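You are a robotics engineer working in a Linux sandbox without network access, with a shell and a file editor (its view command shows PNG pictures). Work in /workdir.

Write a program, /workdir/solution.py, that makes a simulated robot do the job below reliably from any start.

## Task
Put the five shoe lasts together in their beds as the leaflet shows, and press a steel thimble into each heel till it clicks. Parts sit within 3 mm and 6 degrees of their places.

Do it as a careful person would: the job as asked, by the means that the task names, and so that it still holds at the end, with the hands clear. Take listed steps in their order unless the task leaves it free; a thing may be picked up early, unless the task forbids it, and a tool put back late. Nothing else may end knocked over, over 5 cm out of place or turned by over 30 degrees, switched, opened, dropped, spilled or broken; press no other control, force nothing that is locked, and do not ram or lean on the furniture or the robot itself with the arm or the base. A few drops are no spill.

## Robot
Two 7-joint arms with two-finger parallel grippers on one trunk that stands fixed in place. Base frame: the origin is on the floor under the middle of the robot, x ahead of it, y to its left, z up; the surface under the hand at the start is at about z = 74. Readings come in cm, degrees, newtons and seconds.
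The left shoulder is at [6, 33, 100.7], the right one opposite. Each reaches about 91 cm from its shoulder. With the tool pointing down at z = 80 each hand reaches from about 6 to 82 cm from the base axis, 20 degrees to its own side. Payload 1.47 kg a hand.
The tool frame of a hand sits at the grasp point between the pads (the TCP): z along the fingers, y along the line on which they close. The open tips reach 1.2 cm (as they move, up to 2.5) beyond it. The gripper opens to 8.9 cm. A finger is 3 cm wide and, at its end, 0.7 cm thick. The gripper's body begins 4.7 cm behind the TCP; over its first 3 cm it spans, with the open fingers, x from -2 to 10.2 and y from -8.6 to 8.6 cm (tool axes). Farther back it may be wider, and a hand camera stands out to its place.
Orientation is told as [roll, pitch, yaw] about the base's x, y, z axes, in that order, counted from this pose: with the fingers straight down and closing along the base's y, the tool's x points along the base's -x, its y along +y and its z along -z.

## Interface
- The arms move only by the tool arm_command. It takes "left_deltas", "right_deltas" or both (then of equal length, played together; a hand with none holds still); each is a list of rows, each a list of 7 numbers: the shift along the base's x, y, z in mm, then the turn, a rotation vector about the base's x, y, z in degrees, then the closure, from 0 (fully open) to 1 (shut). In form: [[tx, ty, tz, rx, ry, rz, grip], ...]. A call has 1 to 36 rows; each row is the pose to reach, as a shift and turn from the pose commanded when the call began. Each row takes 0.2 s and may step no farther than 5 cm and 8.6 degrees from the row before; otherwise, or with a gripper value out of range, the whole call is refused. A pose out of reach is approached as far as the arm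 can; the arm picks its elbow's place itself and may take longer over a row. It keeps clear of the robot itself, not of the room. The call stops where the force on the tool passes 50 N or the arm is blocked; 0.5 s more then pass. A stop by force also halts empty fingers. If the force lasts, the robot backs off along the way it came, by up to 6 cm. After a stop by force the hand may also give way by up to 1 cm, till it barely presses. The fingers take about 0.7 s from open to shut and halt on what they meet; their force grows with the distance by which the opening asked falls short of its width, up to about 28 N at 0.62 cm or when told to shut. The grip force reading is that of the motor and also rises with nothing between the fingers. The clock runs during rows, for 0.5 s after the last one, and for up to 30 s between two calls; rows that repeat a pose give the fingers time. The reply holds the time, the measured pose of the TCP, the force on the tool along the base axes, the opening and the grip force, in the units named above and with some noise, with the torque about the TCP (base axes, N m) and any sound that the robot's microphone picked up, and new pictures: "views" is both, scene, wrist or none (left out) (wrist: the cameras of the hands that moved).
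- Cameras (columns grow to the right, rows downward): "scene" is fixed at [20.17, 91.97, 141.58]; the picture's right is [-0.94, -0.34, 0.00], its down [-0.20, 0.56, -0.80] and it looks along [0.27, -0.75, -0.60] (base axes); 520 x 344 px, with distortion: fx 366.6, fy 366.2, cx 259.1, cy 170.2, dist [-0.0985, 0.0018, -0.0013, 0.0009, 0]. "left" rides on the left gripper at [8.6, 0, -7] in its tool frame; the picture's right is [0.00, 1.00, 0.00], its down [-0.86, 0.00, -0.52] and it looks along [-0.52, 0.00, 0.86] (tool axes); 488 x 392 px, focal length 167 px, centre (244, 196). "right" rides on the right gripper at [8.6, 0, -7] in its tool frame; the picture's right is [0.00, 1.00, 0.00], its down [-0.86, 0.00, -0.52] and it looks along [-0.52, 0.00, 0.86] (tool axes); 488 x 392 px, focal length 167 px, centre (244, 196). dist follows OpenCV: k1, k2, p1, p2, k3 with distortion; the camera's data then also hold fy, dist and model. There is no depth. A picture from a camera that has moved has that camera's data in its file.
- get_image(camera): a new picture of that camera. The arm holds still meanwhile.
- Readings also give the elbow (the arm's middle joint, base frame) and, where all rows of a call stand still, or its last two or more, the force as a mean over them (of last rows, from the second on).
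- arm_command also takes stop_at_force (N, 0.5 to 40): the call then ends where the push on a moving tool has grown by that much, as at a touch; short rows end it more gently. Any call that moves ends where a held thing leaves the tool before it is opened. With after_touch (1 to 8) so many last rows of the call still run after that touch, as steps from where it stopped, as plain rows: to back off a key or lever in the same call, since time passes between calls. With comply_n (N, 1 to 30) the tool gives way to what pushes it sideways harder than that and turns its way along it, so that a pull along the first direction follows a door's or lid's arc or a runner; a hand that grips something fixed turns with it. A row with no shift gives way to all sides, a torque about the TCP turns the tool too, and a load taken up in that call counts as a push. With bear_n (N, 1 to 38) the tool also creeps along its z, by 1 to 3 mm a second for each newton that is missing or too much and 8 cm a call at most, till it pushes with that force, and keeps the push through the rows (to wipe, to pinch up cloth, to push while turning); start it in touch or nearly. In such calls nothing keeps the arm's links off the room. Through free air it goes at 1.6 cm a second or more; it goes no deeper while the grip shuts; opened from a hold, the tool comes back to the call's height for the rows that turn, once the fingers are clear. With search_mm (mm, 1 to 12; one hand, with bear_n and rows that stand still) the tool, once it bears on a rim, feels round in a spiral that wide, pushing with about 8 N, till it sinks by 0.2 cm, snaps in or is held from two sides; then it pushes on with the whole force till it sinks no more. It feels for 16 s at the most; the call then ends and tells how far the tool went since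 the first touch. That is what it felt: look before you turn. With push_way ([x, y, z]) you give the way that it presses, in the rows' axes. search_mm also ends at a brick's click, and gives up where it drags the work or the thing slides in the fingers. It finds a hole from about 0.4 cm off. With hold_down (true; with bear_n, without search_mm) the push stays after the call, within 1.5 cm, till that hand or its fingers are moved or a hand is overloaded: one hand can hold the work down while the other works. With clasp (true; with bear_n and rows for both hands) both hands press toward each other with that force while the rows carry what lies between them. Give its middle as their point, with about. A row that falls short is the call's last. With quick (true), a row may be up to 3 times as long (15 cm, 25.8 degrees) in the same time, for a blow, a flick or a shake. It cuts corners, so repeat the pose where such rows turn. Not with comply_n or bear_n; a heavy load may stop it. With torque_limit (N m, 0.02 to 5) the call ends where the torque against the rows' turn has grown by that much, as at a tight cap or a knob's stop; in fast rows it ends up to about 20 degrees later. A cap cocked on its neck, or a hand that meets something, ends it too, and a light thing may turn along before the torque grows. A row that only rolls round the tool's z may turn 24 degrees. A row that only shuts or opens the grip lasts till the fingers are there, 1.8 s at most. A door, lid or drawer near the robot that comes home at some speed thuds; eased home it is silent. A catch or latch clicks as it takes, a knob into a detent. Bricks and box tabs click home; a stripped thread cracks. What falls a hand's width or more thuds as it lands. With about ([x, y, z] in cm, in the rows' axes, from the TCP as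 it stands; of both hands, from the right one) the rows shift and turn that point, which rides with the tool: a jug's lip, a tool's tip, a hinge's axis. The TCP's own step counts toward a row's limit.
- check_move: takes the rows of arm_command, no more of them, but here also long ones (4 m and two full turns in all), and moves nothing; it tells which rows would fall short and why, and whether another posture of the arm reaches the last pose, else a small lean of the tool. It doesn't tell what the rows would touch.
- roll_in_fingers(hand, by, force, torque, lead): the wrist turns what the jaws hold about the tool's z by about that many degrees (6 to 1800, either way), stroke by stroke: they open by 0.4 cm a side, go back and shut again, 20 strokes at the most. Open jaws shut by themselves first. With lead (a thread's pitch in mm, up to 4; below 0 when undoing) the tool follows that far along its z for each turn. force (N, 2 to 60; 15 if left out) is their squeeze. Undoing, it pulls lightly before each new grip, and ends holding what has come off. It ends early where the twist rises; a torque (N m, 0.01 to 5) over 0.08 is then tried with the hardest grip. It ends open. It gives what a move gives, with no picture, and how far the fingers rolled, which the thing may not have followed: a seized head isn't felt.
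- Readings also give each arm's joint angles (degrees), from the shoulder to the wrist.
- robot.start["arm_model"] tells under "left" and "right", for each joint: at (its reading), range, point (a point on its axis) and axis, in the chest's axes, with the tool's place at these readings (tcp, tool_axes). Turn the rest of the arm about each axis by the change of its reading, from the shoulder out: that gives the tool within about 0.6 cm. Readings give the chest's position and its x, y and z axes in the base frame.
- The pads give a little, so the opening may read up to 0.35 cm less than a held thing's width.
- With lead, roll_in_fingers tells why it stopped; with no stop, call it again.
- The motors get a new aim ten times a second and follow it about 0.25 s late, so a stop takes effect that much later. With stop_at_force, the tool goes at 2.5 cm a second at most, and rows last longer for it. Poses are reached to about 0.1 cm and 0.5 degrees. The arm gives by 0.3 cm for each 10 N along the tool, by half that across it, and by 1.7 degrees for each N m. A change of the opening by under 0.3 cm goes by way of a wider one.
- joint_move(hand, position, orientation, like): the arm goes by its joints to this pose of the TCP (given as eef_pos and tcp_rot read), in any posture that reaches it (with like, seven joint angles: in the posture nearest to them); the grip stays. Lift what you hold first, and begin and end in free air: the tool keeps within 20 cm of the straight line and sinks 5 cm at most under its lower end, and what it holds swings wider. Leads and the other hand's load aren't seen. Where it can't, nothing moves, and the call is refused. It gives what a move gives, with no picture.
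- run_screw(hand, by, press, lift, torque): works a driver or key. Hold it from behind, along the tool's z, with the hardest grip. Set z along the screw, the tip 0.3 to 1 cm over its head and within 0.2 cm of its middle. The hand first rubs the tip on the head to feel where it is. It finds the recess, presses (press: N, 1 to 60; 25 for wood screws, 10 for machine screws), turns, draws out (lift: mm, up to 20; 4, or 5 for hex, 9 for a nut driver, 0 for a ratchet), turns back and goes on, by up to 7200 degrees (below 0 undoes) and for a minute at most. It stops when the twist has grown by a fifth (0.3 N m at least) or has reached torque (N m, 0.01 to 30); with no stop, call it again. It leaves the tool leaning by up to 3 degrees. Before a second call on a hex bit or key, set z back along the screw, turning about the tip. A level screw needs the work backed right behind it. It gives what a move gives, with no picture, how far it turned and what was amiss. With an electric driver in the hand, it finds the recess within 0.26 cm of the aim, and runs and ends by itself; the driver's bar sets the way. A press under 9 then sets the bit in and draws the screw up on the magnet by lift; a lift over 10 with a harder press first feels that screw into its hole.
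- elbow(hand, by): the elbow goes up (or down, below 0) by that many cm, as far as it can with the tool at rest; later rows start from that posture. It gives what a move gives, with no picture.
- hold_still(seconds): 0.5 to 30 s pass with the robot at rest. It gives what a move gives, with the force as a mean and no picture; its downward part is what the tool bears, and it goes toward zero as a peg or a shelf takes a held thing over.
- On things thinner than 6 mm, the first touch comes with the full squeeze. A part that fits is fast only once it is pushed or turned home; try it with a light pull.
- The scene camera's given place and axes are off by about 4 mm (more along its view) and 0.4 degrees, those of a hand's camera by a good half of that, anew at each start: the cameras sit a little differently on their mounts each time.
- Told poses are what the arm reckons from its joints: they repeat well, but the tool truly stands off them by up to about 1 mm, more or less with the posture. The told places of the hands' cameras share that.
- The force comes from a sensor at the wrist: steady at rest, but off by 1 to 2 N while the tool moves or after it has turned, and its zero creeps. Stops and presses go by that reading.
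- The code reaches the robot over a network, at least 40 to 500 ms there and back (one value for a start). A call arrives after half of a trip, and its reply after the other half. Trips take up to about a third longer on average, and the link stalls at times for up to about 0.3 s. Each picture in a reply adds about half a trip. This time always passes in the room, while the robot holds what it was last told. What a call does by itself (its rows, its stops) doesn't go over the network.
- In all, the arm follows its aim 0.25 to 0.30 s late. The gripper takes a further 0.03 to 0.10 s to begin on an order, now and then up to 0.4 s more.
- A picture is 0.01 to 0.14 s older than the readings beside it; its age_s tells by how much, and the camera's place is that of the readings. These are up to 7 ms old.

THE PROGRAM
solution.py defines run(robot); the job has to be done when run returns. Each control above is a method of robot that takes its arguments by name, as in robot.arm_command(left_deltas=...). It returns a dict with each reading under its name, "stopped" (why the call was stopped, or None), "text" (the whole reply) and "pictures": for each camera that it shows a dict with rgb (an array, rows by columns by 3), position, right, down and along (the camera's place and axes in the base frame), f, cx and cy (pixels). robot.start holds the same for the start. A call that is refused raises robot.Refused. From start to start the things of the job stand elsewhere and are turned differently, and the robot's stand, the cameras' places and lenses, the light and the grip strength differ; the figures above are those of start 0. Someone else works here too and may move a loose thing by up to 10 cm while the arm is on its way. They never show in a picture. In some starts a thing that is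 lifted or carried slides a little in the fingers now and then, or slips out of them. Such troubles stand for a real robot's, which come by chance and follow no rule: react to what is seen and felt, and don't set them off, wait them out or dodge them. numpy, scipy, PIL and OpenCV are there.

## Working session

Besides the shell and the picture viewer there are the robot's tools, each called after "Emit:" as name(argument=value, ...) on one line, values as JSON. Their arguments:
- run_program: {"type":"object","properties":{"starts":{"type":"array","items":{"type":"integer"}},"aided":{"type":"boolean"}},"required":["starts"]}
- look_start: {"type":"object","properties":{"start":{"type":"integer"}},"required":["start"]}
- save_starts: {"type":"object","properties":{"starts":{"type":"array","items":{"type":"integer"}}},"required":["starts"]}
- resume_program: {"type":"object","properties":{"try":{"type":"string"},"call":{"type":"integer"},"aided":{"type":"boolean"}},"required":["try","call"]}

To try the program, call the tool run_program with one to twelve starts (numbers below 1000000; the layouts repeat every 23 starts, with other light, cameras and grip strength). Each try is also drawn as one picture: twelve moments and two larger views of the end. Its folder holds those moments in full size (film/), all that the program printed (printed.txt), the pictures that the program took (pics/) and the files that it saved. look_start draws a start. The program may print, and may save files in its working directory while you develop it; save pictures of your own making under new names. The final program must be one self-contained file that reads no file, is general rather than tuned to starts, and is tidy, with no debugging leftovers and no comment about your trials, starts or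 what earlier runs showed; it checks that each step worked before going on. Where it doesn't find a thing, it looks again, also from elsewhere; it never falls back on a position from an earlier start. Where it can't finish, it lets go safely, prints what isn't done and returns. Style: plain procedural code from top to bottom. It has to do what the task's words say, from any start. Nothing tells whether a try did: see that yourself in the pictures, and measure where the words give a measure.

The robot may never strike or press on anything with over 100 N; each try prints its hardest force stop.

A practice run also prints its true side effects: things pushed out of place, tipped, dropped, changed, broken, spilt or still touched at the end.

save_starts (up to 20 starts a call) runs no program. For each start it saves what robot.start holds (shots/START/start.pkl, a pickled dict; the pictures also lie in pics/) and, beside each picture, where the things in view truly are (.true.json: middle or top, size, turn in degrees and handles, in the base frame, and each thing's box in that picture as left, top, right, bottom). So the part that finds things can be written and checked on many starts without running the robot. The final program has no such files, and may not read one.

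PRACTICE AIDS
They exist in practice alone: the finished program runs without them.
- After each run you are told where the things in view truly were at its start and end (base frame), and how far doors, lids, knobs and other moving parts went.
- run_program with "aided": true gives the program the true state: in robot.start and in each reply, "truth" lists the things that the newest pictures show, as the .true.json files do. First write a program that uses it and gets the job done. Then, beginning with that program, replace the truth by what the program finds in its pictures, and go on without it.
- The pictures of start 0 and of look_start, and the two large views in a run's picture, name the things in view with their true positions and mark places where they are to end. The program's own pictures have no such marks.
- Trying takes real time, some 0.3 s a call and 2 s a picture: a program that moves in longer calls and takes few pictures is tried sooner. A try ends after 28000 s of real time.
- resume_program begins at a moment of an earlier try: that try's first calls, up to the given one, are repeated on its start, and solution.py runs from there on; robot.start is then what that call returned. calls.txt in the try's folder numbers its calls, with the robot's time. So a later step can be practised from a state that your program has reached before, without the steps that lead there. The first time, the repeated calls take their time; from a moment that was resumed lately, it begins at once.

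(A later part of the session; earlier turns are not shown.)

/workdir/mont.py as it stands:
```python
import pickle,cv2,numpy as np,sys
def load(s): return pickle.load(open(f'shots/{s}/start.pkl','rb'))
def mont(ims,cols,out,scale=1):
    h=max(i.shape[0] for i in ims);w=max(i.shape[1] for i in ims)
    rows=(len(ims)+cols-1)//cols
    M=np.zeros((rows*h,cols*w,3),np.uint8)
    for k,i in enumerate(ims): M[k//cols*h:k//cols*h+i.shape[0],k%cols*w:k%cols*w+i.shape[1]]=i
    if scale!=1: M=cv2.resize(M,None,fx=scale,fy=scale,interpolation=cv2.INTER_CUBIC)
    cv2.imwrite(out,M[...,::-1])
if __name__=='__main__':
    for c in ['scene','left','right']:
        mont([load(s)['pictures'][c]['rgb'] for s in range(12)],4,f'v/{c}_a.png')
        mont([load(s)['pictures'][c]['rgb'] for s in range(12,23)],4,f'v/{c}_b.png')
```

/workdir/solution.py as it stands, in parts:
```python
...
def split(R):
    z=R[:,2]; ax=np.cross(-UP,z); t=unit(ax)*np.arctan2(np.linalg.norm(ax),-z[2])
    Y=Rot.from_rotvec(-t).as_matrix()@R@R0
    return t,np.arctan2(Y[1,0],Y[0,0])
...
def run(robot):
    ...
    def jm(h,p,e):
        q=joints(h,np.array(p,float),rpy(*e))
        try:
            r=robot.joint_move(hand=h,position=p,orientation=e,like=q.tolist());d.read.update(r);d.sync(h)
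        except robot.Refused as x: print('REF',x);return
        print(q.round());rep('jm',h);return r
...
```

```bash
cd /workdir; mkdir -p src; cat > src/a_base.py <<'E'
"""Put five shoe lasts together in their beds and press a thimble into each heel.

Lengths are in cm, angles in degrees, forces in N. Poses are 4 x 4 matrices in the base frame.
Both halves of a last share one frame: origin on the sole under the dovetail, x toward the toe, z up.
A thimble's frame has its origin in its foot and z toward its flange.
"""
import itertools

import cv2
import numpy as np
from scipy.interpolate import CubicSpline
from scipy.ndimage import gaussian_filter1d
from scipy.spatial.transform import Rotation

# ---------------------------------------------------------------- the robot

HANDS = ("left", "right")
OTHER = {"left": "right", "right": "left"}
SIDE = {"left": 1, "right": -1}
SHOULDER = {"left": np.array([6, 33, 100.7]), "right": np.array([6, -33, 100.7])}
UPPER_ARM, FOREARM, WRIST_OFFSET, HAND_LENGTH = 29.77, 35.1, 7.6, 24.68
UPPER_ARM_CRANK, FOREARM_CRANK = 10.16, 12.75
OPEN = 8.9
CAMERA_MOUNT = np.array([[0, -0.85627, -0.51653, 8.57],
                         [1, 0, 0, 0],
                         [0, -0.51653, 0.85627, -7.03],
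                         [0, 0, 0, 1]])
X, Y, Z = np.eye(3)
POINT_DOWN = np.diag([-1.0, 1, -1, 1])

# ---------------------------------------------------------------- the bench

TABLE = 74.0
BED_FLOOR = TABLE + 1.2
PLATE_TOP = TABLE + 1.7
# The plate is screwed to the bench. Its frame is that of the middle last, and these are given in it.
PLATE_CORNERS = ((-9.5, -19.4), (10.9, 19.4))
BENCH_CORNERS = ((-23.6, -46.0), (45.0, 70.0))
WALL_Y = -55.0
BED_STEP = (0.265, -7.4, 0)
BED_GROWTH = np.array([0.0422, 0.0268])
BED_OUTLINE = np.array([
    (-6.59, 0.55), (-6.65, -0.26), (-6.35, -1.00), (-5.83, -1.60), (-5.13, -1.94), (-4.40, -2.12),
    (-3.65, -2.20), (-2.91, -2.22), (-2.16, -2.21), (-1.43, -2.15), (-0.70, -2.10), (0.04, -2.09),
    (0.77, -2.14), (1.50, -2.24), (2.22, -2.39), (2.93, -2.61), (3.66, -2.74), (4.41, -2.81),
    (5.16, -2.80), (5.90, -2.73), (6.64, -2.58), (7.36, -2.34), (8.04, -1.99), (8.65, -1.50),
    (9.11, -0.84), (9.14, -0.03), (8.68, 0.60), (8.15, 1.14), (7.54, 1.58), (6.90, 1.96),
    (6.21, 2.26), (5.51, 2.52), (4.78, 2.70), (4.04, 2.79), (3.29, 2.81), (2.54, 2.77),
    (1.81, 2.68), (1.07, 2.60), (0.34, 2.49), (-0.39, 2.40), (-1.13, 2.34), (-1.86, 2.29),
    (-2.59, 2.26), (-3.33, 2.22), (-4.08, 2.19), (-4.83, 2.07), (-5.55, 1.79), (-6.17, 1.30)])

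# ---------------------------------------------------------------- the parts

COLOURS = ("yellow", "green", "orange", "blue", "red")  # sizes 21 to 25, beds from left to right
HUES = (46, 120, 22, 216, 2.5)
WOOD = len(COLOURS)
# Cross-sections of size 23: share of the length, middle y, bottom z, top z, half widths at SECTION_LEVELS.
SECTION_LEVELS = np.array([0, 0.07, 0.25, 0.5, 0.76, 0.94, 1])
SECTIONS = {
    "forepart": np.array([
        [0.000, 0.19, 0.00, 5.36, 1.81, 2.08, 2.17, 1.96, 1.61, 1.31, 1.24],
        [0.081, 0.21, 0.00, 5.32, 1.93, 2.09, 2.21, 2.03, 1.69, 1.32, 1.13],
        [0.201, 0.21, 0.00, 4.55, 2.05, 2.24, 2.38, 2.19, 1.80, 1.31, 1.02],
        [0.362, 0.08, 0.00, 3.42, 2.32, 2.50, 2.65, 2.46, 1.98, 1.34, 1.01],
        [0.543, -0.06, 0.03, 2.52, 2.36, 2.53, 2.65, 2.46, 1.98, 1.31, 0.88],
        [0.715, -0.23, 0.05, 2.08, 2.08, 2.21, 2.28, 2.12, 1.73, 1.20, 0.80],
        [0.856, -0.35, 0.07, 1.84, 1.53, 1.62, 1.69, 1.54, 1.22, 0.83, 0.50],
        [0.952, -0.43, 0.08, 1.55, 0.87, 0.92, 0.95, 0.86, 0.66, 0.43, 0.22],
        [0.996, -0.41, 0.08, 1.18, 0.37, 0.38, 0.39, 0.34, 0.24, 0.15, 0.08],
        [1.004, -0.40, 0.08, 1.00, 0.17, 0.19, 0.19, 0.15, 0.10, 0.06, 0.03]]),
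    "heel": np.array([
        [-1.000, 0.00, 0.00, 5.60, 0.27, 0.33, 0.36, 0.32, 0.22, 0.10, 0.04],
        [-0.990, 0.00, 0.00, 5.60, 0.46, 0.52, 0.53, 0.48, 0.37, 0.28, 0.18],
        [-0.945, 0.00, 0.00, 5.60, 0.95, 1.05, 1.09, 1.00, 0.83, 0.68, 0.60],
        [-0.850, 0.00, 0.00, 5.60, 1.43, 1.55, 1.64, 1.48, 1.23, 1.03, 0.94],
        [-0.700, 0.00, 0.00, 5.60, 1.73, 1.87, 1.96, 1.78, 1.48, 1.26, 1.14],
        [-0.500, 0.00, 0.00, 5.60, 1.81, 1.98, 2.06, 1.87, 1.57, 1.31, 1.19],
        [-0.250, 0.08, 0.00, 5.60, 1.83, 1.98, 2.07, 1.89, 1.58, 1.32, 1.21],
        [0.000, 0.19, 0.00, 5.60, 1.83, 2.04, 2.13, 1.93, 1.61, 1.32, 1.17]])}
LENGTH_SHARE = {"forepart": 0.58, "heel": 0.42}
TONGUE_DEPTH = 0.745
HEEL_HEIGHT = 5.6
HOLE_FROM_BACK = 2.56
THIMBLE_LENGTH, THIMBLE_RADIUS, FLANGE_RADIUS, FLANGE_THICKNESS, BORE_RADIUS = 2.8, 0.6, 0.8, 0.2, 0.42
# Centre of mass, and the directions that point down when the thing is at rest, upright first.
CENTRES = {"forepart": (3.25, 0.05, 1.7), "heel": (-3.08, 0.04, 2.64), "thimble": (0, 0, 1.5)}
RESTS = {
    "forepart": ((0, 0, -1), (0.36, 0.73, 0.58), (0.19, -0.83, 0.52), (0.44, 0, 0.9), (-0.92, 0.39, 0),
                 (-0.88, -0.48, 0)),
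    "heel": ((0, 0, -1), (-0.08, 0.98, 0.19), (0.03, -0.98, 0.19), (1, 0, 0), (0, 0, 1)),
    "thimble": ((0, 0, -1), (1, 0, -0.08), (0, 0, 1))}


# ---------------------------------------------------------------- geometry

def norm(v):
    return np.linalg.norm(v, axis=-1)


def unit(v):
    return v / np.maximum(norm(v), 1e-9)[..., None]


def dot(a, b):
    return (a * b).sum(-1)


def across(v, axis):
    """The share of v that is square to the axis."""
    return v - dot(v, axis)[..., None] * axis


def angle_about(a, b, axis):
    return np.degrees(np.arctan2(dot(np.cross(a, b), axis), dot(a, b)))


def angle_between(a, b):
    return np.degrees(np.arccos(np.clip(dot(unit(a), unit(b)), -1, 1)))


def shift(v):
    v = np.asarray(v, float)
    pose = np.tile(np.eye(4), v.shape[:-1] + (1, 1))
    pose[..., :3, 3] = v
    return pose


def turn(vector):
    vector = np.asarray(vector, float)
    pose = shift(0 * vector)
    matrices = Rotation.from_rotvec(vector.reshape(-1, 3), degrees=True).as_matrix()
    pose[..., :3, :3] = matrices.reshape(vector.shape + (3,))
    return pose


def turn_onto(a, b):
    """The least turn that takes the direction a onto b."""
    axis = np.cross(a, b)
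    return turn((unit(axis) if norm(axis) > 1e-6 else X) * angle_between(a, b))


def turn_between(a, b):
    """The rotation vector, in base axes, from pose a to pose b."""
    return Rotation.from_matrix(b[:3, :3] @ a[:3, :3].T).as_rotvec(degrees=True)


def about(point, rotation):
    return shift(point) @ rotation @ shift(-np.asarray(point))


def place_of(pose):
    return pose[..., :3, 3]


def apply(pose, points):
    return np.asarray(points) @ pose[:3, :3].T + pose[:3, 3]


def at_height(xy, z):
    xy = np.asarray(xy, float)
    return np.concatenate([xy, np.zeros(xy.shape[:-1] + (1,)) + np.asarray(z)[..., None]], -1)


def grid(*axes):
    return np.stack(np.meshgrid(*axes, indexing="ij"), -1)


def box_corners(low, high):
    return np.array(list(itertools.product(*zip(low, high))), float)


def outline_normals(outline):
    tangent = unit(np.roll(outline, -1, -2) - np.roll(outline, 1, -2))
    return np.stack([tangent[..., 1], -tangent[..., 0]], -1)


# ---------------------------------------------------------------- shapes

def last_lofts(kind, size):
    """Rings of points, in order along x, for the body and, on a forepart, the tongue."""
    table = SECTIONS[kind]
    x = np.outer(table[:, 0], np.ones(7)) * (21 + size) / 1.5 * LENGTH_SHARE[kind]
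    z = table[:, 2:3] + (table[:, 3:4] - table[:, 2:3]) * SECTION_LEVELS
    flanks = []
    for side in (1, -1):
        flank = np.stack([x, (table[:, 1:2] + side * table[:, 4:]) * (5.2 + 0.15 * size) / 5.5, z], -1)
        for axis in (0, 1):
            count = flank.shape[axis]
            spline = CubicSpline(np.arange(count), flank, axis=axis, bc_type="natural")
            flank = spline(np.arange(0, count - 0.9, 0.5))
        flanks.append(flank[:, ::side])
    lofts = [np.concatenate(flanks, 1)]
    if kind == "forepart":
        heights = (0.3, 2.3, 4.36, 4.6, 4.6, 4.36, 2.3, 0.3)
        widths = (1, 1, 1, 0.2, -0.2, -1, -1, -1)
        lofts.append(np.array([[(depth, half * w, h) for w, h in zip(widths, heights)]
                               for depth, half in ((-TONGUE_DEPTH, 0.6), (0, 0.33))]))
    return lofts


def circle(radius, z, count=24):
    angles = np.linspace(0, 2 * np.pi, count, endpoint=False)
    return at_height(radius * np.stack([np.cos(angles), np.sin(angles)], -1), z)


def thimble_lofts():
    neck = THIMBLE_LENGTH - FLANGE_THICKNESS
    return [np.array([circle(THIMBLE_RADIUS, 0), circle(THIMBLE_RADIUS, neck)]),
            np.array([circle(FLANGE_RADIUS, neck), circle(FLANGE_RADIUS, THIMBLE_LENGTH)])]


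def mesh_edges(lofts):
    """One row for each directed edge: its two corners, its own face and the face across it."""
    faces, first = [], 0
    for loft in lofts:
        index = first + np.arange(loft[..., 0].size).reshape(loft.shape[:2])
        beside = np.roll(index, -1, 1)
        faces += list(np.stack([index[:-1], beside[:-1], beside[1:], index[1:]], -1).reshape(-1, 4))
        faces += [index[0, ::-1], index[-1]]
        first += index.size
    owner = {edge: i for i, face in enumerate(faces) for edge in zip(face, np.roll(face, -1))}
    return np.array([(a, b, face, owner[b, a]) for (a, b), face in owner.items()])


def new_thing(kind, size=None):
    """A forepart, heel or thimble whose pose is not known yet."""
    centre = np.array(CENTRES[kind], float)
    if kind == "thimble":
        name, lofts = "thimble", thimble_lofts()
    else:
        name, lofts = f"{COLOURS[size]} {kind}", last_lofts(kind, size)
        centre[0] *= (21 + size) / 23
    pieces = [lofts[0][:8], lofts[0][7:], lofts[1]] if kind == "forepart" else lofts
    return {"name": name, "kind": kind, "size": size, "centre": centre, "pose": None, "lofts": lofts,
            "points": np.concatenate([loft.reshape(-1, 3) for loft in lofts]),
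            "edges": mesh_edges(lofts), "pieces": [piece.reshape(-1, 3) for piece in pieces]}


def centre_of(thing):
    return apply(thing["pose"], thing["centre"])


def bed_pose(job, size):
    return job["plate"] @ shift(np.multiply(BED_STEP, size - 2))


def bed_outlines():
    return np.array([BED_OUTLINE * (1 + BED_GROWTH * k) + np.multiply(BED_STEP[:2], k) for k in range(-2, 3)])


def depth_within(job, corners, points):
    """How far the points lie inside a rectangle of the plate's frame."""
    local = apply(np.linalg.inv(job["plate"]), points)[..., :2]
    return np.minimum(local - corners[0], corners[1] - local).min(-1)


E
cat > src/b_arm.py <<'E'
# ---------------------------------------------------------------- kinematics, with the elbow up

def solve_arm(hand, poses):
    """For tool poses: joint angles, the reach to spare (below 0 if out of reach), elbow and wrist."""
    axis, shoulder = poses[..., :3, 2], SHOULDER[hand]
    hand_root = place_of(poses) - HAND_LENGTH * axis
    outward = unit(across((hand_root - shoulder) * (1, 1, 0), axis))
    for _ in range(14):
        wrist = hand_root - WRIST_OFFSET * outward
        span, ahead = norm(wrist - shoulder), unit(wrist - shoulder)
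        above = unit(across(Z, ahead))
        dip = np.arccos(np.clip((span ** 2 + FOREARM ** 2 - UPPER_ARM ** 2) / (2 * span * FOREARM), -1, 1))
        dip = dip[..., None]
        roll_dip = dip + np.radians(FOREARM_CRANK)
        forearm = np.cos(roll_dip) * ahead - np.sin(roll_dip) * above
        outward = unit(outward + unit(across(forearm, axis)))
    elbow = wrist - FOREARM * (np.cos(dip) * ahead - np.sin(dip) * above)
    heading = unit(ahead * (1, 1, 0))
    hinge, sign = np.cross(Z, heading), -SIDE[hand]
    joints = np.stack([
        sign * angle_about(X, heading, Z),
        angle_about(Z, elbow - shoulder, hinge) - UPPER_ARM_CRANK,
        0 * span,
        angle_about(elbow - shoulder, wrist - elbow, hinge) + UPPER_ARM_CRANK + FOREARM_CRANK,
        sign * angle_about(hinge, np.cross(forearm, axis), forearm),
        angle_between(forearm, axis),
        sign * angle_about(outward, poses[..., :3, 0], axis)], -1)
    usable = ((abs(joints[..., 6]) < 167) & (abs(joints[..., 5] - 72) < 54) & (abs(joints[..., 4]) < 120)
              & (angle_between(outward, across(forearm, axis)) < 3) & (span > 21))
    return joints, np.where(usable, UPPER_ARM + FOREARM - 0.5 - span, -10), elbow, wrist


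def pose_of_joints(hand, joints):
    """The tool poses for rows of joint angles."""
    q = np.moveaxis(np.asarray(joints, float), -1, 0)[..., None]
    sign = -SIDE[hand]
    return (shift(SHOULDER[hand]) @ turn(sign * q[0] * Z) @ turn(q[1] * Y) @ turn(sign * q[2] * Z)
            @ shift(apply(turn(UPPER_ARM_CRANK * Y), UPPER_ARM * Z)) @ turn(q[3] * Y)
            @ shift(apply(turn(-FOREARM_CRANK * Y), FOREARM * Z)) @ turn(sign * q[4] * Z) @ turn(q[5] * Y)
            @ shift((-WRIST_OFFSET, 0, HAND_LENGTH)) @ turn((sign * q[6] + 180) * Z))


def upright_tool(place, yaw):
    return shift(place) @ turn(yaw * Z) @ POINT_DOWN


# ---------------------------------------------------------------- clearance

def tip_reach(gap):
    """How far the fingertips stand beyond the TCP at this opening."""
    return np.sqrt(5.47 ** 2 - (gap / 2 - 0.95) ** 2) - 3.0


def hand_balls(gap):
    """Balls (x, y, z, radius) that cover the hand, in the tool frame. All but the fingers' are padded."""
    tip, half = tip_reach(gap), gap / 2
    balls = [(9.4, 0, -8.4, 2.4), (7, 0, -10, 1.6), (5, 0, -11.5, 1.6), (-4, 0, -9.3, 3), (-4, 0, -11.5, 3)]
    balls += [(0, 0, z, 5.2) for z in (-13.5, -17, -21, -25)]
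    for side in (1, -1):
        balls += [(x, side * (half + 0.35), tip - 0.33, 0.37) for x in (-1.2, -0.6, 0, 0.6, 1.2)]
        balls += [(x, side * (half + 0.58), tip - up, 0.65) for x in (-1, 0, 1) for up in (1.3, 2.2, 3.1, 4)]
        balls += [(0, side * (half + 0.6), tip - 5.4, 1.4), (0, side * (3.8 + 0.4 * gap), tip - 6.9, 1.7)]
        balls += [(0, side * y, z, r) for y in (1, 3) for z, r in ((-7, 2.5), (-10, 3.6))]
    return np.array(balls)


def solid(pose, points, pad=0.0):
    """A convex obstacle round the points: its bounding planes and its bounding ball."""
    normals = unit(np.array([n for n in itertools.product((-3, -1, 0, 1, 3), repeat=3)
                             if 3 in np.abs(n) and (0 in n or 1 not in np.abs(n))], float)) @ pose[:3, :3].T
    points = apply(pose, points)
    middle = (points.min(0) + points.max(0)) / 2
    return normals, (points @ normals.T).max(0) + pad, middle, norm(points - middle).max() + pad


def half_space(point, normal):
    return normal[None], np.array([dot(point, normal)]), point, np.inf


def obstacles(job, hand, without=()):
    """Everything that this hand must keep off, but for the things named."""
    found = [half_space(TABLE * Z, Z)] + job["fixtures"] + job["clutter"]
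    for thing in job["things"]:
        if thing["pose"] is not None and not any(thing is other for other in without):
            found += [solid(thing["pose"], piece) for piece in thing["pieces"]]
    if hand:
        found.append(solid(park_pose(OTHER[hand]), box_corners((-30, -9, -32), (11, 9, 3)), 1.0))
    return found


def ball_clearance(solids, centres, radii):
    """The least distance, up to 3 cm, from each row of balls to the solids."""
    radii = np.broadcast_to(radii, centres.shape[:-1]).ravel()
    flat = centres.reshape(-1, 3)
    squares = dot(flat, flat)
    least = np.full(len(flat), 3.0)
    for normals, offsets, middle, size in solids:
        near = np.flatnonzero(squares - 2 * flat @ middle + middle @ middle < (size + radii + 3) ** 2)
        least[near] = np.minimum(least[near], (flat[near] @ normals.T - offsets).max(1) - radii[near])
    return least.reshape(centres.shape[:-1]).min(-1)


def clearance(solids, hand, poses, gap, load=None):
    """The clearance of hand, arm and load (points in the tool frame) at each of the tool poses."""
    balls = hand_balls(gap)
    if load is not None:
        balls = np.concatenate([balls, np.c_[load, np.full(len(load), 0.3)]])
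    centres = np.einsum("mij,nj->mni", poses[:, :3, :3], balls[:, :3]) + place_of(poses)[:, None]
    _, _, elbow, wrist = solve_arm(hand, poses)
    arm = np.stack([wrist, (wrist + elbow) / 2, elbow], 1)
    return ball_clearance(solids, np.concatenate([centres, arm], 1), np.r_[balls[:, 3], 8, 8, 8])


# ---------------------------------------------------------------- moving

def note(job, reply):
    job["readings"].update({key: value for key, value in reply.items() if key != "pictures"})
    return reply


def told_pose(job, hand):
    pose = shift(job["readings"][f"{hand}_eef_pos"])
    pose[:3, :3] = Rotation.from_euler("xyz", job["readings"][f"{hand}_tcp_rot"], degrees=True).as_matrix()
    return pose @ POINT_DOWN


def tool_pose(job, hand):
    return shift(job["arm_offset"][hand] + job["tool_offset"][hand]) @ told_pose(job, hand)


def finger_gap(job, hand):
    return float(np.clip(job["readings"][f"{hand}_finger_gap"], 0, OPEN))


def send(job, hand, steps, **options):
    """Play rows of (shift, turn) with the present grip."""
    rows = [[float(v) for v in (*np.multiply(step[:3], 10), *step[3:], job["closure"][hand])] for step in steps]
    return note(job, job["robot"].arm_command(**{f"{hand}_deltas": rows}, **options))


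def move_by(job, hand, way, rotation=(0, 0, 0), speed=12.0, **options):
    """A straight move that starts and ends softly."""
    count = int(np.clip(np.ceil(max(norm(way) / (0.2 * speed), norm(rotation) / 4)), 1, 34))
    shares = (1 - np.cos(np.pi * np.arange(1, count + 1) / count)) / 2
    return send(job, hand, np.outer(np.r_[shares, 1, 1], np.r_[way, rotation]), **options)


def move_to(job, hand, goal, **options):
    here = tool_pose(job, hand)
    return move_by(job, hand, place_of(goal) - place_of(here), turn_between(here, goal), **options)


def set_gap(job, hand, gap):
    job["closure"][hand] = float(np.clip(1 - gap / OPEN, 0, 1))
    return send(job, hand, np.zeros((1, 6)))


def drawn_back(hand, pose, distance):
    """The pose raised, and pulled in if it is far from the shoulder."""
    inward = (SHOULDER[hand] - place_of(pose)) * (1, 1, 0)
    pull = np.clip((norm(inward) - 40) / 30, 0, 1)
    return shift(distance * (Z + pull * unit(inward))) @ pose


def travel(job, hand, goal, load=None, without=()):
    """Go to a pose in free air by the joints, on the shortest clear route. Tells whether it got there."""
    solids = obstacles(job, hand, without)
    gap = finger_gap(job, hand)
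    for rise_here, rise_there in ((0, 0), (0, 4), (4, 0), (4, 4), (0, 10), (10, 0), (9, 9), (16, 16)):
        here = tool_pose(job, hand)
        ends = ((here, rise_here), (goal, rise_there))
        route = np.array([drawn_back(hand, pose, rise) for pose, rise in ends if rise] + [goal])
        joints, spare, _, _ = solve_arm(hand, route)
        if spare.min() < -0.3:
            continue
        stations = np.r_[[job["readings"][f"{hand}_joint angles"]], joints]
        path = np.concatenate([np.linspace(a, b, 40) for a, b in zip(stations, stations[1:])])
        room = clearance(solids, hand, pose_of_joints(hand, path), gap, load)
        if room.min() < min(1.2, room[0] - 0.1, room[-1] - 0.1):
            continue
        if all(swing(job, hand, pose, like) for pose, like in zip(route, joints)):
            return True
    return False


def swing(job, hand, goal, like):
    place = place_of(goal) - job["arm_offset"][hand] - job["tool_offset"][hand]
    angles = Rotation.from_matrix((goal @ POINT_DOWN)[:3, :3]).as_euler("xyz", degrees=True)
    try:
        note(job, job["robot"].joint_move(hand=hand, position=place.tolist(), orientation=angles.tolist(),
                                          like=like.tolist()))
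    except job["robot"].Refused:
        return False
    return norm(place_of(tool_pose(job, hand)) - place_of(goal)) < 1.0


def park_pose(hand):
    return upright_tool(SHOULDER[hand] + (21, 0, 2), 180)


def park(job, hand):
    goal = park_pose(hand)
    return norm(place_of(tool_pose(job, hand)) - place_of(goal)) < 1.0 or travel(job, hand, goal)


def go(job, hand, goal, load=None, without=()):
    """Travel with the other arm out of the way."""
    return park(job, OTHER[hand]) and travel(job, hand, goal, load, without)


E
cat > src/c_cam.py <<'E'
# ---------------------------------------------------------------- pictures

def chroma(image):
    red, green, blue = np.moveaxis(image, -1, 0)
    return np.stack([red - (green + blue) / 2, (green - blue) * 0.866], -1)


def hue_axis(hue):
    return np.array([np.cos(np.radians(hue)), np.sin(np.radians(hue))], np.float32)


def white_balanced(rgb):
    """The picture scaled so that its commonest tint, that of the bench, is a mid grey."""
    image = rgb.astype(np.float32)
    samples = image[:300:3, ::3].reshape(-1, 3) + 1
    samples = samples[(samples.min(1) > 0.62 * samples.max(1)) & (samples.mean(1) > 0.6 * samples.mean())]
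    tints = samples / samples.mean(1, keepdims=True)
    white = np.median(tints, 0)
    for _ in range(3):
        apart = abs(tints - white).max(1)
        white = np.median(tints[apart <= np.median(apart)], 0)
    return image * (150 / np.median(samples.mean(1)) / white).astype(np.float32)


def colour_labels(image):
    """For each pixel the index of its part colour, WOOD, or -1."""
    hue, saturation, value = cv2.split(cv2.cvtColor(cv2.GaussianBlur(image, (0, 0), 0.7), cv2.COLOR_RGB2HSV))
    labels = np.full(hue.shape, -1, np.int8)
    bands = ((WOOD, 22, 42, 0.25), (0, 40, 62, 0.42), (1, 90, 160, 0.2), (2, 13, 28, 0.55), (3, 195, 235, 0.36),
             (4, -12, 12, 0.42))
    for label, low, high, least in bands:
        labels[((hue - low) % 360 < high - low) & (saturation > least) & (saturation * value > 12)] = label
    return labels


def make_view(job, hand, picture):
    camera = shift(picture["position"])
    axes = np.array([picture["right"], picture["down"], picture["along"]], float).T
    camera[:3, :3] = Rotation.from_matrix(axes).as_matrix()
    image = white_balanced(picture["rgb"])
    view = {"hand": hand, "told": camera, "image": image, "labels": colour_labels(image),
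            "focal": picture["f"], "middle": np.array([picture["cx"], picture["cy"]]) - 0.5,
            "gap": finger_gap(job, hand)}
    locate_view(job, view)
    return view


def camera_pose(view, arm_offset, mount_error):
    return shift(arm_offset) @ view["told"] @ shift(mount_error[:3]) @ turn(mount_error[3:])


def locate_view(job, view):
    """Apply the calibration to a view, and mark the pixels that its own hand hides."""
    hand = view["hand"]
    view["camera"] = camera_pose(view, job["arm_offset"][hand], job["mount_error"][hand])
    view["tool"] = shift(job["arm_offset"][hand]) @ view["told"] @ np.linalg.inv(CAMERA_MOUNT)
    tip, half = tip_reach(view["gap"]), view["gap"] / 2
    finger = box_corners((-1.55, half, tip - 4.6), (1.55, half + 1.25, tip - 0.9))
    finger = np.r_[finger, box_corners((-1.55, half, tip - 1), (1.55, half + 0.7, tip))]
    link = np.r_[box_corners((-1.4, half, tip - 6.5), (1.4, half + 1.4, tip - 4)),
                 box_corners((-1, 1, -7), (1, 5 + 0.45 * view["gap"], tip - 5.8))]
    body = box_corners((-2, -5.2, -7.5), (2.1, 5.2, -4.6))
    hidden = silhouette(view, view["tool"], [body, finger, link, finger * (1, -1, 1), link * (1, -1, 1)])
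    view["hidden"] = grown(hidden, 2)


def look(job, hand):
    view = make_view(job, hand, job["robot"].get_image(camera=hand)["pictures"][hand])
    job["tool_offset"][hand] += place_of(view["tool"]) - place_of(tool_pose(job, hand))
    return view


def project(view, points, camera=None):
    camera = view["camera"] if camera is None else camera
    local = (points - place_of(camera)) @ camera[:3, :3]
    return local[..., :2] / np.maximum(local[..., 2:], 0.3) * view["focal"] + view["middle"]


def back_project(view, pixel, z):
    """Where the ray through a pixel meets the level z."""
    ray = view["camera"][:3, :3] @ np.r_[(pixel - view["middle"]) / view["focal"], 1]
    eye = place_of(view["camera"])
    return eye + ray * (z - eye[2]) / min(ray[2], -1e-3)


def sample(channel, pixels):
    """The channel's values at a 2-D array of pixels; NaN outside the picture."""
    return cv2.remap(channel, pixels.astype(np.float32), None, cv2.INTER_LINEAR, borderValue=(np.nan,) * 4)


def masked(channel, hidden):
    return np.where(hidden, np.nan, channel).astype(np.float32)


def grown(mask, pixels):
    return cv2.dilate(mask.astype(np.uint8), np.ones((2 * pixels + 1,) * 2, np.uint8)) > 0


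def silhouette(view, pose, pieces):
    mask = np.zeros(view["labels"].shape, np.uint8)
    for piece in pieces:
        pixels = np.round(project(view, apply(pose, piece)).clip(-3000, 3000) * 4).astype(np.int32)
        cv2.fillConvexPoly(mask, cv2.convexHull(pixels), 1, shift=2)
    return mask > 0


def find_edges(channel, pixels, normals, reach):
    """Along each normal the place where the channel falls most steeply, and by how much it falls."""
    steps = np.arange(-reach - 2, reach + 2.01, 0.25)
    profiles = sample(channel, pixels[:, None] + steps[:, None] * normals[:, None])
    seen = np.isfinite(profiles).all(1)
    profiles = np.nan_to_num(profiles)
    slope = -gaussian_filter1d(profiles, 3, axis=1, order=1, mode="nearest")
    row, peak = np.arange(len(pixels)), slope[:, 8:-8].argmax(1) + 8
    before, top, after = slope[row, peak - 1], slope[row, peak], slope[row, peak + 1]
    offset = steps[peak] + 0.25 * np.clip((before - after) / (2 * (before - 2 * top + after) - 1e-6), -1, 1)
    fall = (profiles[row, peak - 8] - profiles[row, peak + 8]) * (top >= np.maximum(before, after))
    return pixels + offset[:, None] * normals, np.where(seen, fall, np.nan)


def robust_step(misfit, values, spread, scale):
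    """One Gauss-Newton step that discounts misfits beyond the scale and keeps values within their spread."""
    errors = misfit(values)
    slopes = np.stack([(misfit(values + 1e-3 * step) - errors) * 1e3 for step in np.eye(len(values))], -1)
    prior = 0.25 / np.square(spread)
    step = np.zeros(len(values))
    for _ in range(3):
        weighted = slopes.T / (1 + ((errors + slopes @ step) / scale) ** 2)
        step = -np.linalg.solve(weighted @ slopes + np.diag(prior), weighted @ errors + prior * values)
    return values + step


def top_down(views, channels, points):
    """The channels of all views sampled at a 2-D array of points; NaN where a view does not see them."""
    return np.array([sample(masked(channel, view["hidden"]), project(view, points))
                     for view, channel in zip(views, channels)])


def mean_seen(values, axis=0):
    return np.nansum(values, axis) / np.maximum(np.isfinite(values).sum(axis), 1)


# ---------------------------------------------------------------- the plate, and calibrating on it

def find_plate(views):
    """The plate's rough pose from the pattern of its five wooden beds, or None."""
    cell = 0.25
    xs, ys = np.arange(20, 100, cell), np.arange(-60, 60, cell)
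    wood = top_down(views, [view["labels"] == WOOD for view in views], at_height(grid(xs, ys), PLATE_TOP))
    wood = mean_seen(wood).astype(np.float32)
    best, pose = 0.6, None
    for yaw in np.arange(-20, 21, 2):
        pattern = np.zeros((104, 168), np.float32)
        outlines = apply(turn(yaw * Z), at_height(bed_outlines(), 0))[..., 1::-1] / cell + (84, 52)
        cv2.fillPoly(pattern, list(np.round(outlines).astype(np.int32)), 1)
        _, score, _, (column, row) = cv2.minMaxLoc(cv2.matchTemplate(wood, pattern, cv2.TM_CCOEFF_NORMED))
        if score > best:
            best, pose = score, shift((xs[row + 52], ys[column + 84], BED_FLOOR)) @ turn(yaw * Z)
    return pose


def bed_edges(view, camera, plate, reach):
    """Points of the beds' outlines (plate frame), where the picture shows them, and their normals there."""
    outlines = bed_outlines()
    points, outward = outlines.reshape(-1, 2), outline_normals(outlines).reshape(-1, 2)
    eye = apply(np.linalg.inv(plate), place_of(camera))
    points = at_height(points, (PLATE_TOP - BED_FLOOR) * (dot(eye[:2] - points, outward) > 0))
    pixels = project(view, apply(plate, points), camera)
    normals = -outline_normals(pixels.reshape(outlines.shape)).reshape(-1, 2)
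    light = view["image"] if reach > 2 else view["image"] ** 2 / 300
    covered = view["hidden"] | ((view["labels"] >= 0) & (view["labels"] != WOOD))
    found, fall = find_edges(masked(light[..., 0] - light[..., 2], covered), pixels, normals, reach)
    good = fall > 12
    return points[good], found[good], normals[good]


def calibrate(job, views):
    """Fit the plate's pose, each camera's seat on its mount and each arm's offset to the beds' outlines."""
    rough = job["plate"]

    def plate_at(values):
        return shift((*values[:2], 0)) @ rough @ turn(values[2] * Z)

    def camera_at(values, view):
        own = values[3:].reshape(2, 9)[HANDS.index(view["hand"])]
        return camera_pose(view, own[:3], own[3:])

    def misfit(values):
        plate = plate_at(values)
        return np.concatenate([dot(project(view, apply(plate, points), camera_at(values, view)) - found, normals)
                               for view, (points, found, normals) in zip(views, edges)])

    values = np.zeros(21)
    spread = np.r_[2, 2, 3, np.tile([0.05, 0.05, 0.02, 0.3, 0.3, 0.5, 0.3, 0.3, 0.3], 2)]
    for reach in (7, 5, 4, 3, 2, 1.5, 1.5):
        edges = [bed_edges(view, camera_at(values, view), plate_at(values), reach) for view in views]
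        values = robust_step(misfit, values, spread, reach / 4)
    errors = abs(misfit(values))
    if len(errors) < 300 or np.median(errors) > 0.45:
        return False
    job["plate"] = plate_at(values)
    for hand, own in zip(HANDS, values[3:].reshape(2, 9)):
        job["arm_offset"][hand], job["mount_error"][hand] = own[:3], own[3:]
    for view in views:
        locate_view(job, view)
    return True


E
cat > src/g_survey.py <<'E'
# ---------------------------------------------------------------- surveying the bench

def new_job(robot):
    things = [new_thing(kind, size) for kind in ("forepart", "heel") for size in range(len(COLOURS))]
    job = {"robot": robot, "readings": {}, "things": things, "plate": None, "fixtures": [], "clutter": [],
           "closure": dict.fromkeys(HANDS, 0.0)}
    for name, count in (("arm_offset", 3), ("tool_offset", 3), ("mount_error", 6)):
        job[name] = {hand: np.zeros(count) for hand in HANDS}
    note(job, robot.start)
    return job


def set_fixtures(job, leaflet):
    plate = job["plate"]
    low, high = PLATE_CORNERS
    job["fixtures"] = [solid(plate, box_corners((*low, -2), (*high, PLATE_TOP - BED_FLOOR))),
                       half_space(apply(plate, WALL_Y * Y), plate[:3, 1]), leaflet]


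def look_from(job, hand, poses):
    """Take a picture from each of the tool poses that the hand can get to."""
    views = []
    solids = obstacles(job, hand)
    for pose in poses:
        here = tool_pose(job, hand)
        if solve_arm(hand, pose)[1] < 0 or clearance(solids, hand, pose[None], finger_gap(job, hand))[0] < 1:
            continue
        line = shift(np.linspace(place_of(here) - place_of(pose), 0, 12)) @ pose
        joints, spare, _, _ = solve_arm(hand, line)
        straight = (views and norm(turn_between(here, pose)) < 3 and spare.min() > 0 and np.ptp(joints[:, 6]) < 90
                    and clearance(solids, hand, line, finger_gap(job, hand)).min() > 1)
        if straight or go(job, hand, pose):
            move_to(job, hand, pose, speed=15)
            views.append(look(job, hand))
    return views


def sweep_poses(job, hand):
    """Tool poses from which the camera covers this hand's half of the bench."""
    stations = [(-14, y) for y in (-3, 9, 21, 33)] + [(8, y) for y in (35, 22, 9, -4)]
    poses = []
    for x, y in stations:
        pose = job["plate"] @ upright_tool((x, SIDE[hand] * (y + 8.6), 16), SIDE[hand] * 90)
        nearer = shift(np.outer(np.arange(20), -X)) @ pose
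        poses.append(nearer[np.argmax(solve_arm(hand, nearer)[1] > 1)])
    return poses


def calibration_poses(job, hand):
    """Tool poses that show the plate with the camera turned and tilted in different ways."""
    stations = (((-4, 3, 12), 0, 0), ((-7, -1, 10), -90, -20), ((-6, 5, 10), 180, 10))
    return [job["plate"] @ upright_tool((x, SIDE[hand] * y, z), SIDE[hand] * yaw) @ turn(tilt * Y)
            for (x, y, z), yaw, tilt in stations]


E
cat > src/dev.py <<'E'

# ---- development only
import pickle, time
SHOTS=[];TIMES={}
class Spy:
    def __init__(s,r): s.r=r; s.start=r.start; s.Refused=r.Refused; s.truth=r.start.get('truth'); s.n=0
    def __getattr__(s,name):
        def f(**k):
            t=time.time(); s.n+=1
            try: r=getattr(s.r,name)(**k)
            except s.Refused as e: print('REFUSED',name,e); raise
            finally: TIMES.setdefault(name,[]).append(time.time()-t)
            if r.get('stopped'): print('  [%d] stop:'%s.n,r['stopped'][:150])
            if r.get('truth') and r.get('pictures'): s.truth=r['truth']
            return r
        return f
_make_view=make_view
def make_view(job,hand,picture):
    v=_make_view(job,hand,picture)
    SHOTS.append(dict(hand=hand,picture=picture,gap=v['gap'],truth=job['robot'].truth,tag=job.get('tag'),call=job['robot'].n)); v['n']=len(SHOTS)-1
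    return v
def dump(job=None):
    pickle.dump(SHOTS,open('shots.pkl','wb'))
    if job: pickle.dump({k:v for k,v in job.items() if k in('arm_offset','mount_error','plate')},open('job.pkl','wb'))
    print({k:(len(v),round(sum(v))) for k,v in TIMES.items()})
np.set_printoptions(precision=2,suppress=True,linewidth=200)
E
cat > body.py <<'E'
def run(robot):
    job=new_job(Spy(robot));job['tag']='start'
    views=[make_view(job,h,robot.start['pictures'][h]) for h in HANDS]
    job['plate']=find_plate(views);print(place_of(job['plate']))
    set_fixtures(job,solid(job['plate'],np.array([(15,-40,0),(15,40,0),(28,-40,26),(28,40,26),(45,-40,0),(45,40,0)])))
    views=[];T={}
    for t in robot.start['truth']:
        if 'steel' in t['name']:T[tuple(t['centre'])]=t
    for h in HANDS:
        job['tag']='sweep';views+=look_from(job,h,sweep_poses(job,h))
        job['tag']='cal';views+=look_from(job,h,calibration_poses(job,h))
        job['tag']='thimble';n=0
        for c,t in sorted(T.items(),key=lambda a:-a[1]['tilt']):
            if (c[1]>0)==(h=='left') and n<2:
                v=look_from(job,h,[upright_tool((c[0]-dx,c[1],85),180) for dx in (8,0)]);n+=len(v)>0
    print(calibrate(job,views),place_of(job['plate']),job['arm_offset'],job['mount_error'],len(views))
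    dump(job)
E
cat > mk.sh <<'E'
cat src/[a-z]_*.py > lib.py; cat lib.py src/dev.py body.py > solution.py
E
sh mk.sh; python3 - <<'E'
from lib import *
from mont import *
from types import SimpleNamespace as NS
np.set_printoptions(precision=2,suppress=True,linewidth=200)
for s in range(23):
    st=load(s);job=new_job(NS(start=st));V=[make_view(job,h,st['pictures'][h]) for h in HANDS];job['plate']=find_plate(V)
    set_fixtures(job,solid(job['plate'],np.array([(15,-40,0),(15,40,0),(28,-40,26),(28,40,26),(45,-40,0),(45,40,0)])))
    o=''
    for h in HANDS:
        P=np.array(sweep_poses(job,h)+calibration_poses(job,h));q,sp,_,_=solve_arm(h,P);c=clearance(obstacles(job,h),h,P,8.9)
        o+=''.join('r' if a<0 else 'c' if b<1 else '.' for a,b in zip(sp,c))+' %.2f '%abs(pose_of_joints(h,q)-P)[sp>0].max()
        o+='%.2f '%abs(pose_of_joints(h,[st[h+'_joint angles']])-told_pose(job,h)).max()
    print(s,place_of(job['plate']),job['plate'][1,0].round(2),o)
S=[s for s in pickle.load(open('runs/006_start1/shots.pkl','rb')) if s['tag']=='g'];ims=[]
job['mount_error']['left']=np.array([-.03,.05,-.84,-.28,-.12,.07])
for s in S[::2]:
    job['readings']=s['read'];v=make_view(job,'left',s);im=v['image'].clip(0,255).astype('u1')
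    cv2.drawContours(im,cv2.findContours(v['hidden'].astype('u1'),1,1)[0],-1,(255,0,255));ims.append(im[180:])
mont(ims,2,'v/a.png',1.5)
E
```

```text
0 [57.75  3.25 75.2 ] 0.0 ........... 0.00 0.07 ........... 0.00 0.05 
1 [62.75 -7.   75.2 ] 0.0 ........... 0.00 0.03 ........... 0.00 0.02 
2 [62.75 -2.25 75.2 ] 0.0 ........... 0.00 0.03 ........... 0.00 0.02 
3 [67.5  8.  75.2] 0.0 ........... 0.00 0.02 ........... 0.00 0.03 
4 [57.5  3.  75.2] 0.0 ........... 0.00 0.03 ........... 0.00 0.08 
5 [67.75  8.5  75.2 ] 0.0 ........... 0.00 0.03 ........... 0.00 0.05 
6 [62.5 -7.  75.2] 0.0 ........... 0.00 0.03 ........... 0.00 0.04 
7 [57.5  8.  75.2] 0.0 ........... 0.00 0.06 ........... 0.00 0.03 
8 [62.5  8.  75.2] 0.0 ........... 0.00 0.04 ........... 0.00 0.01 
9 [57.75  3.25 75.2 ] 0.0 ........... 0.00 0.01 ........... 0.00 0.04 
10 [57.75  3.   75.2 ] 0.0 ........... 0.00 0.06 ........... 0.00 0.02 
11 [62.5   7.75 75.2 ] 0.0 ........... 0.00 0.07 ........... 0.00 0.05 
12 [62.75  3.   75.2 ] 0.0 ........... 0.00 0.07 ........... 0.00 0.04 
13 [58.  -2.  75.2] 0.0 ........... 0.00 0.05 ........... 0.00 0.02 
14 [57.75 -6.75 75.2 ] 0.0 ........... 0.00 0.02 ........... 0.00 0.04 
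15 [62.5  8.  75.2] 0.0 ........... 0.00 0.05 ........... 0.00 0.02 
16 [57.5  3.  75.2] 0.0 ........... 0.00 0.03 ........... 0.00 0.04 
17 [62.75 -2.   75.2 ] 0.0 ........... 0.00 0.02 ........... 0.00 0.02 
18 [63.  -2.  75.2] 0.0 ........... 0.00 0.02 ........... 0.00 0.02 
19 [47.5 -7.  75.2] 0.0 ........... 0.00 0.04 ........... 0.00 0.06 
20 [62.5   3.25 75.2 ] 0.0 ........... 0.00 0.03 ........... 0.00 0.02 
21 [67.75  8.25 75.2 ] 0.0 ........... 0.00 0.05 ........... 0.00 0.02 
22 [57.5  -1.75 75.2 ] 0.0 ........... 0.00 0.03 ........... 0.00 0.05 
```

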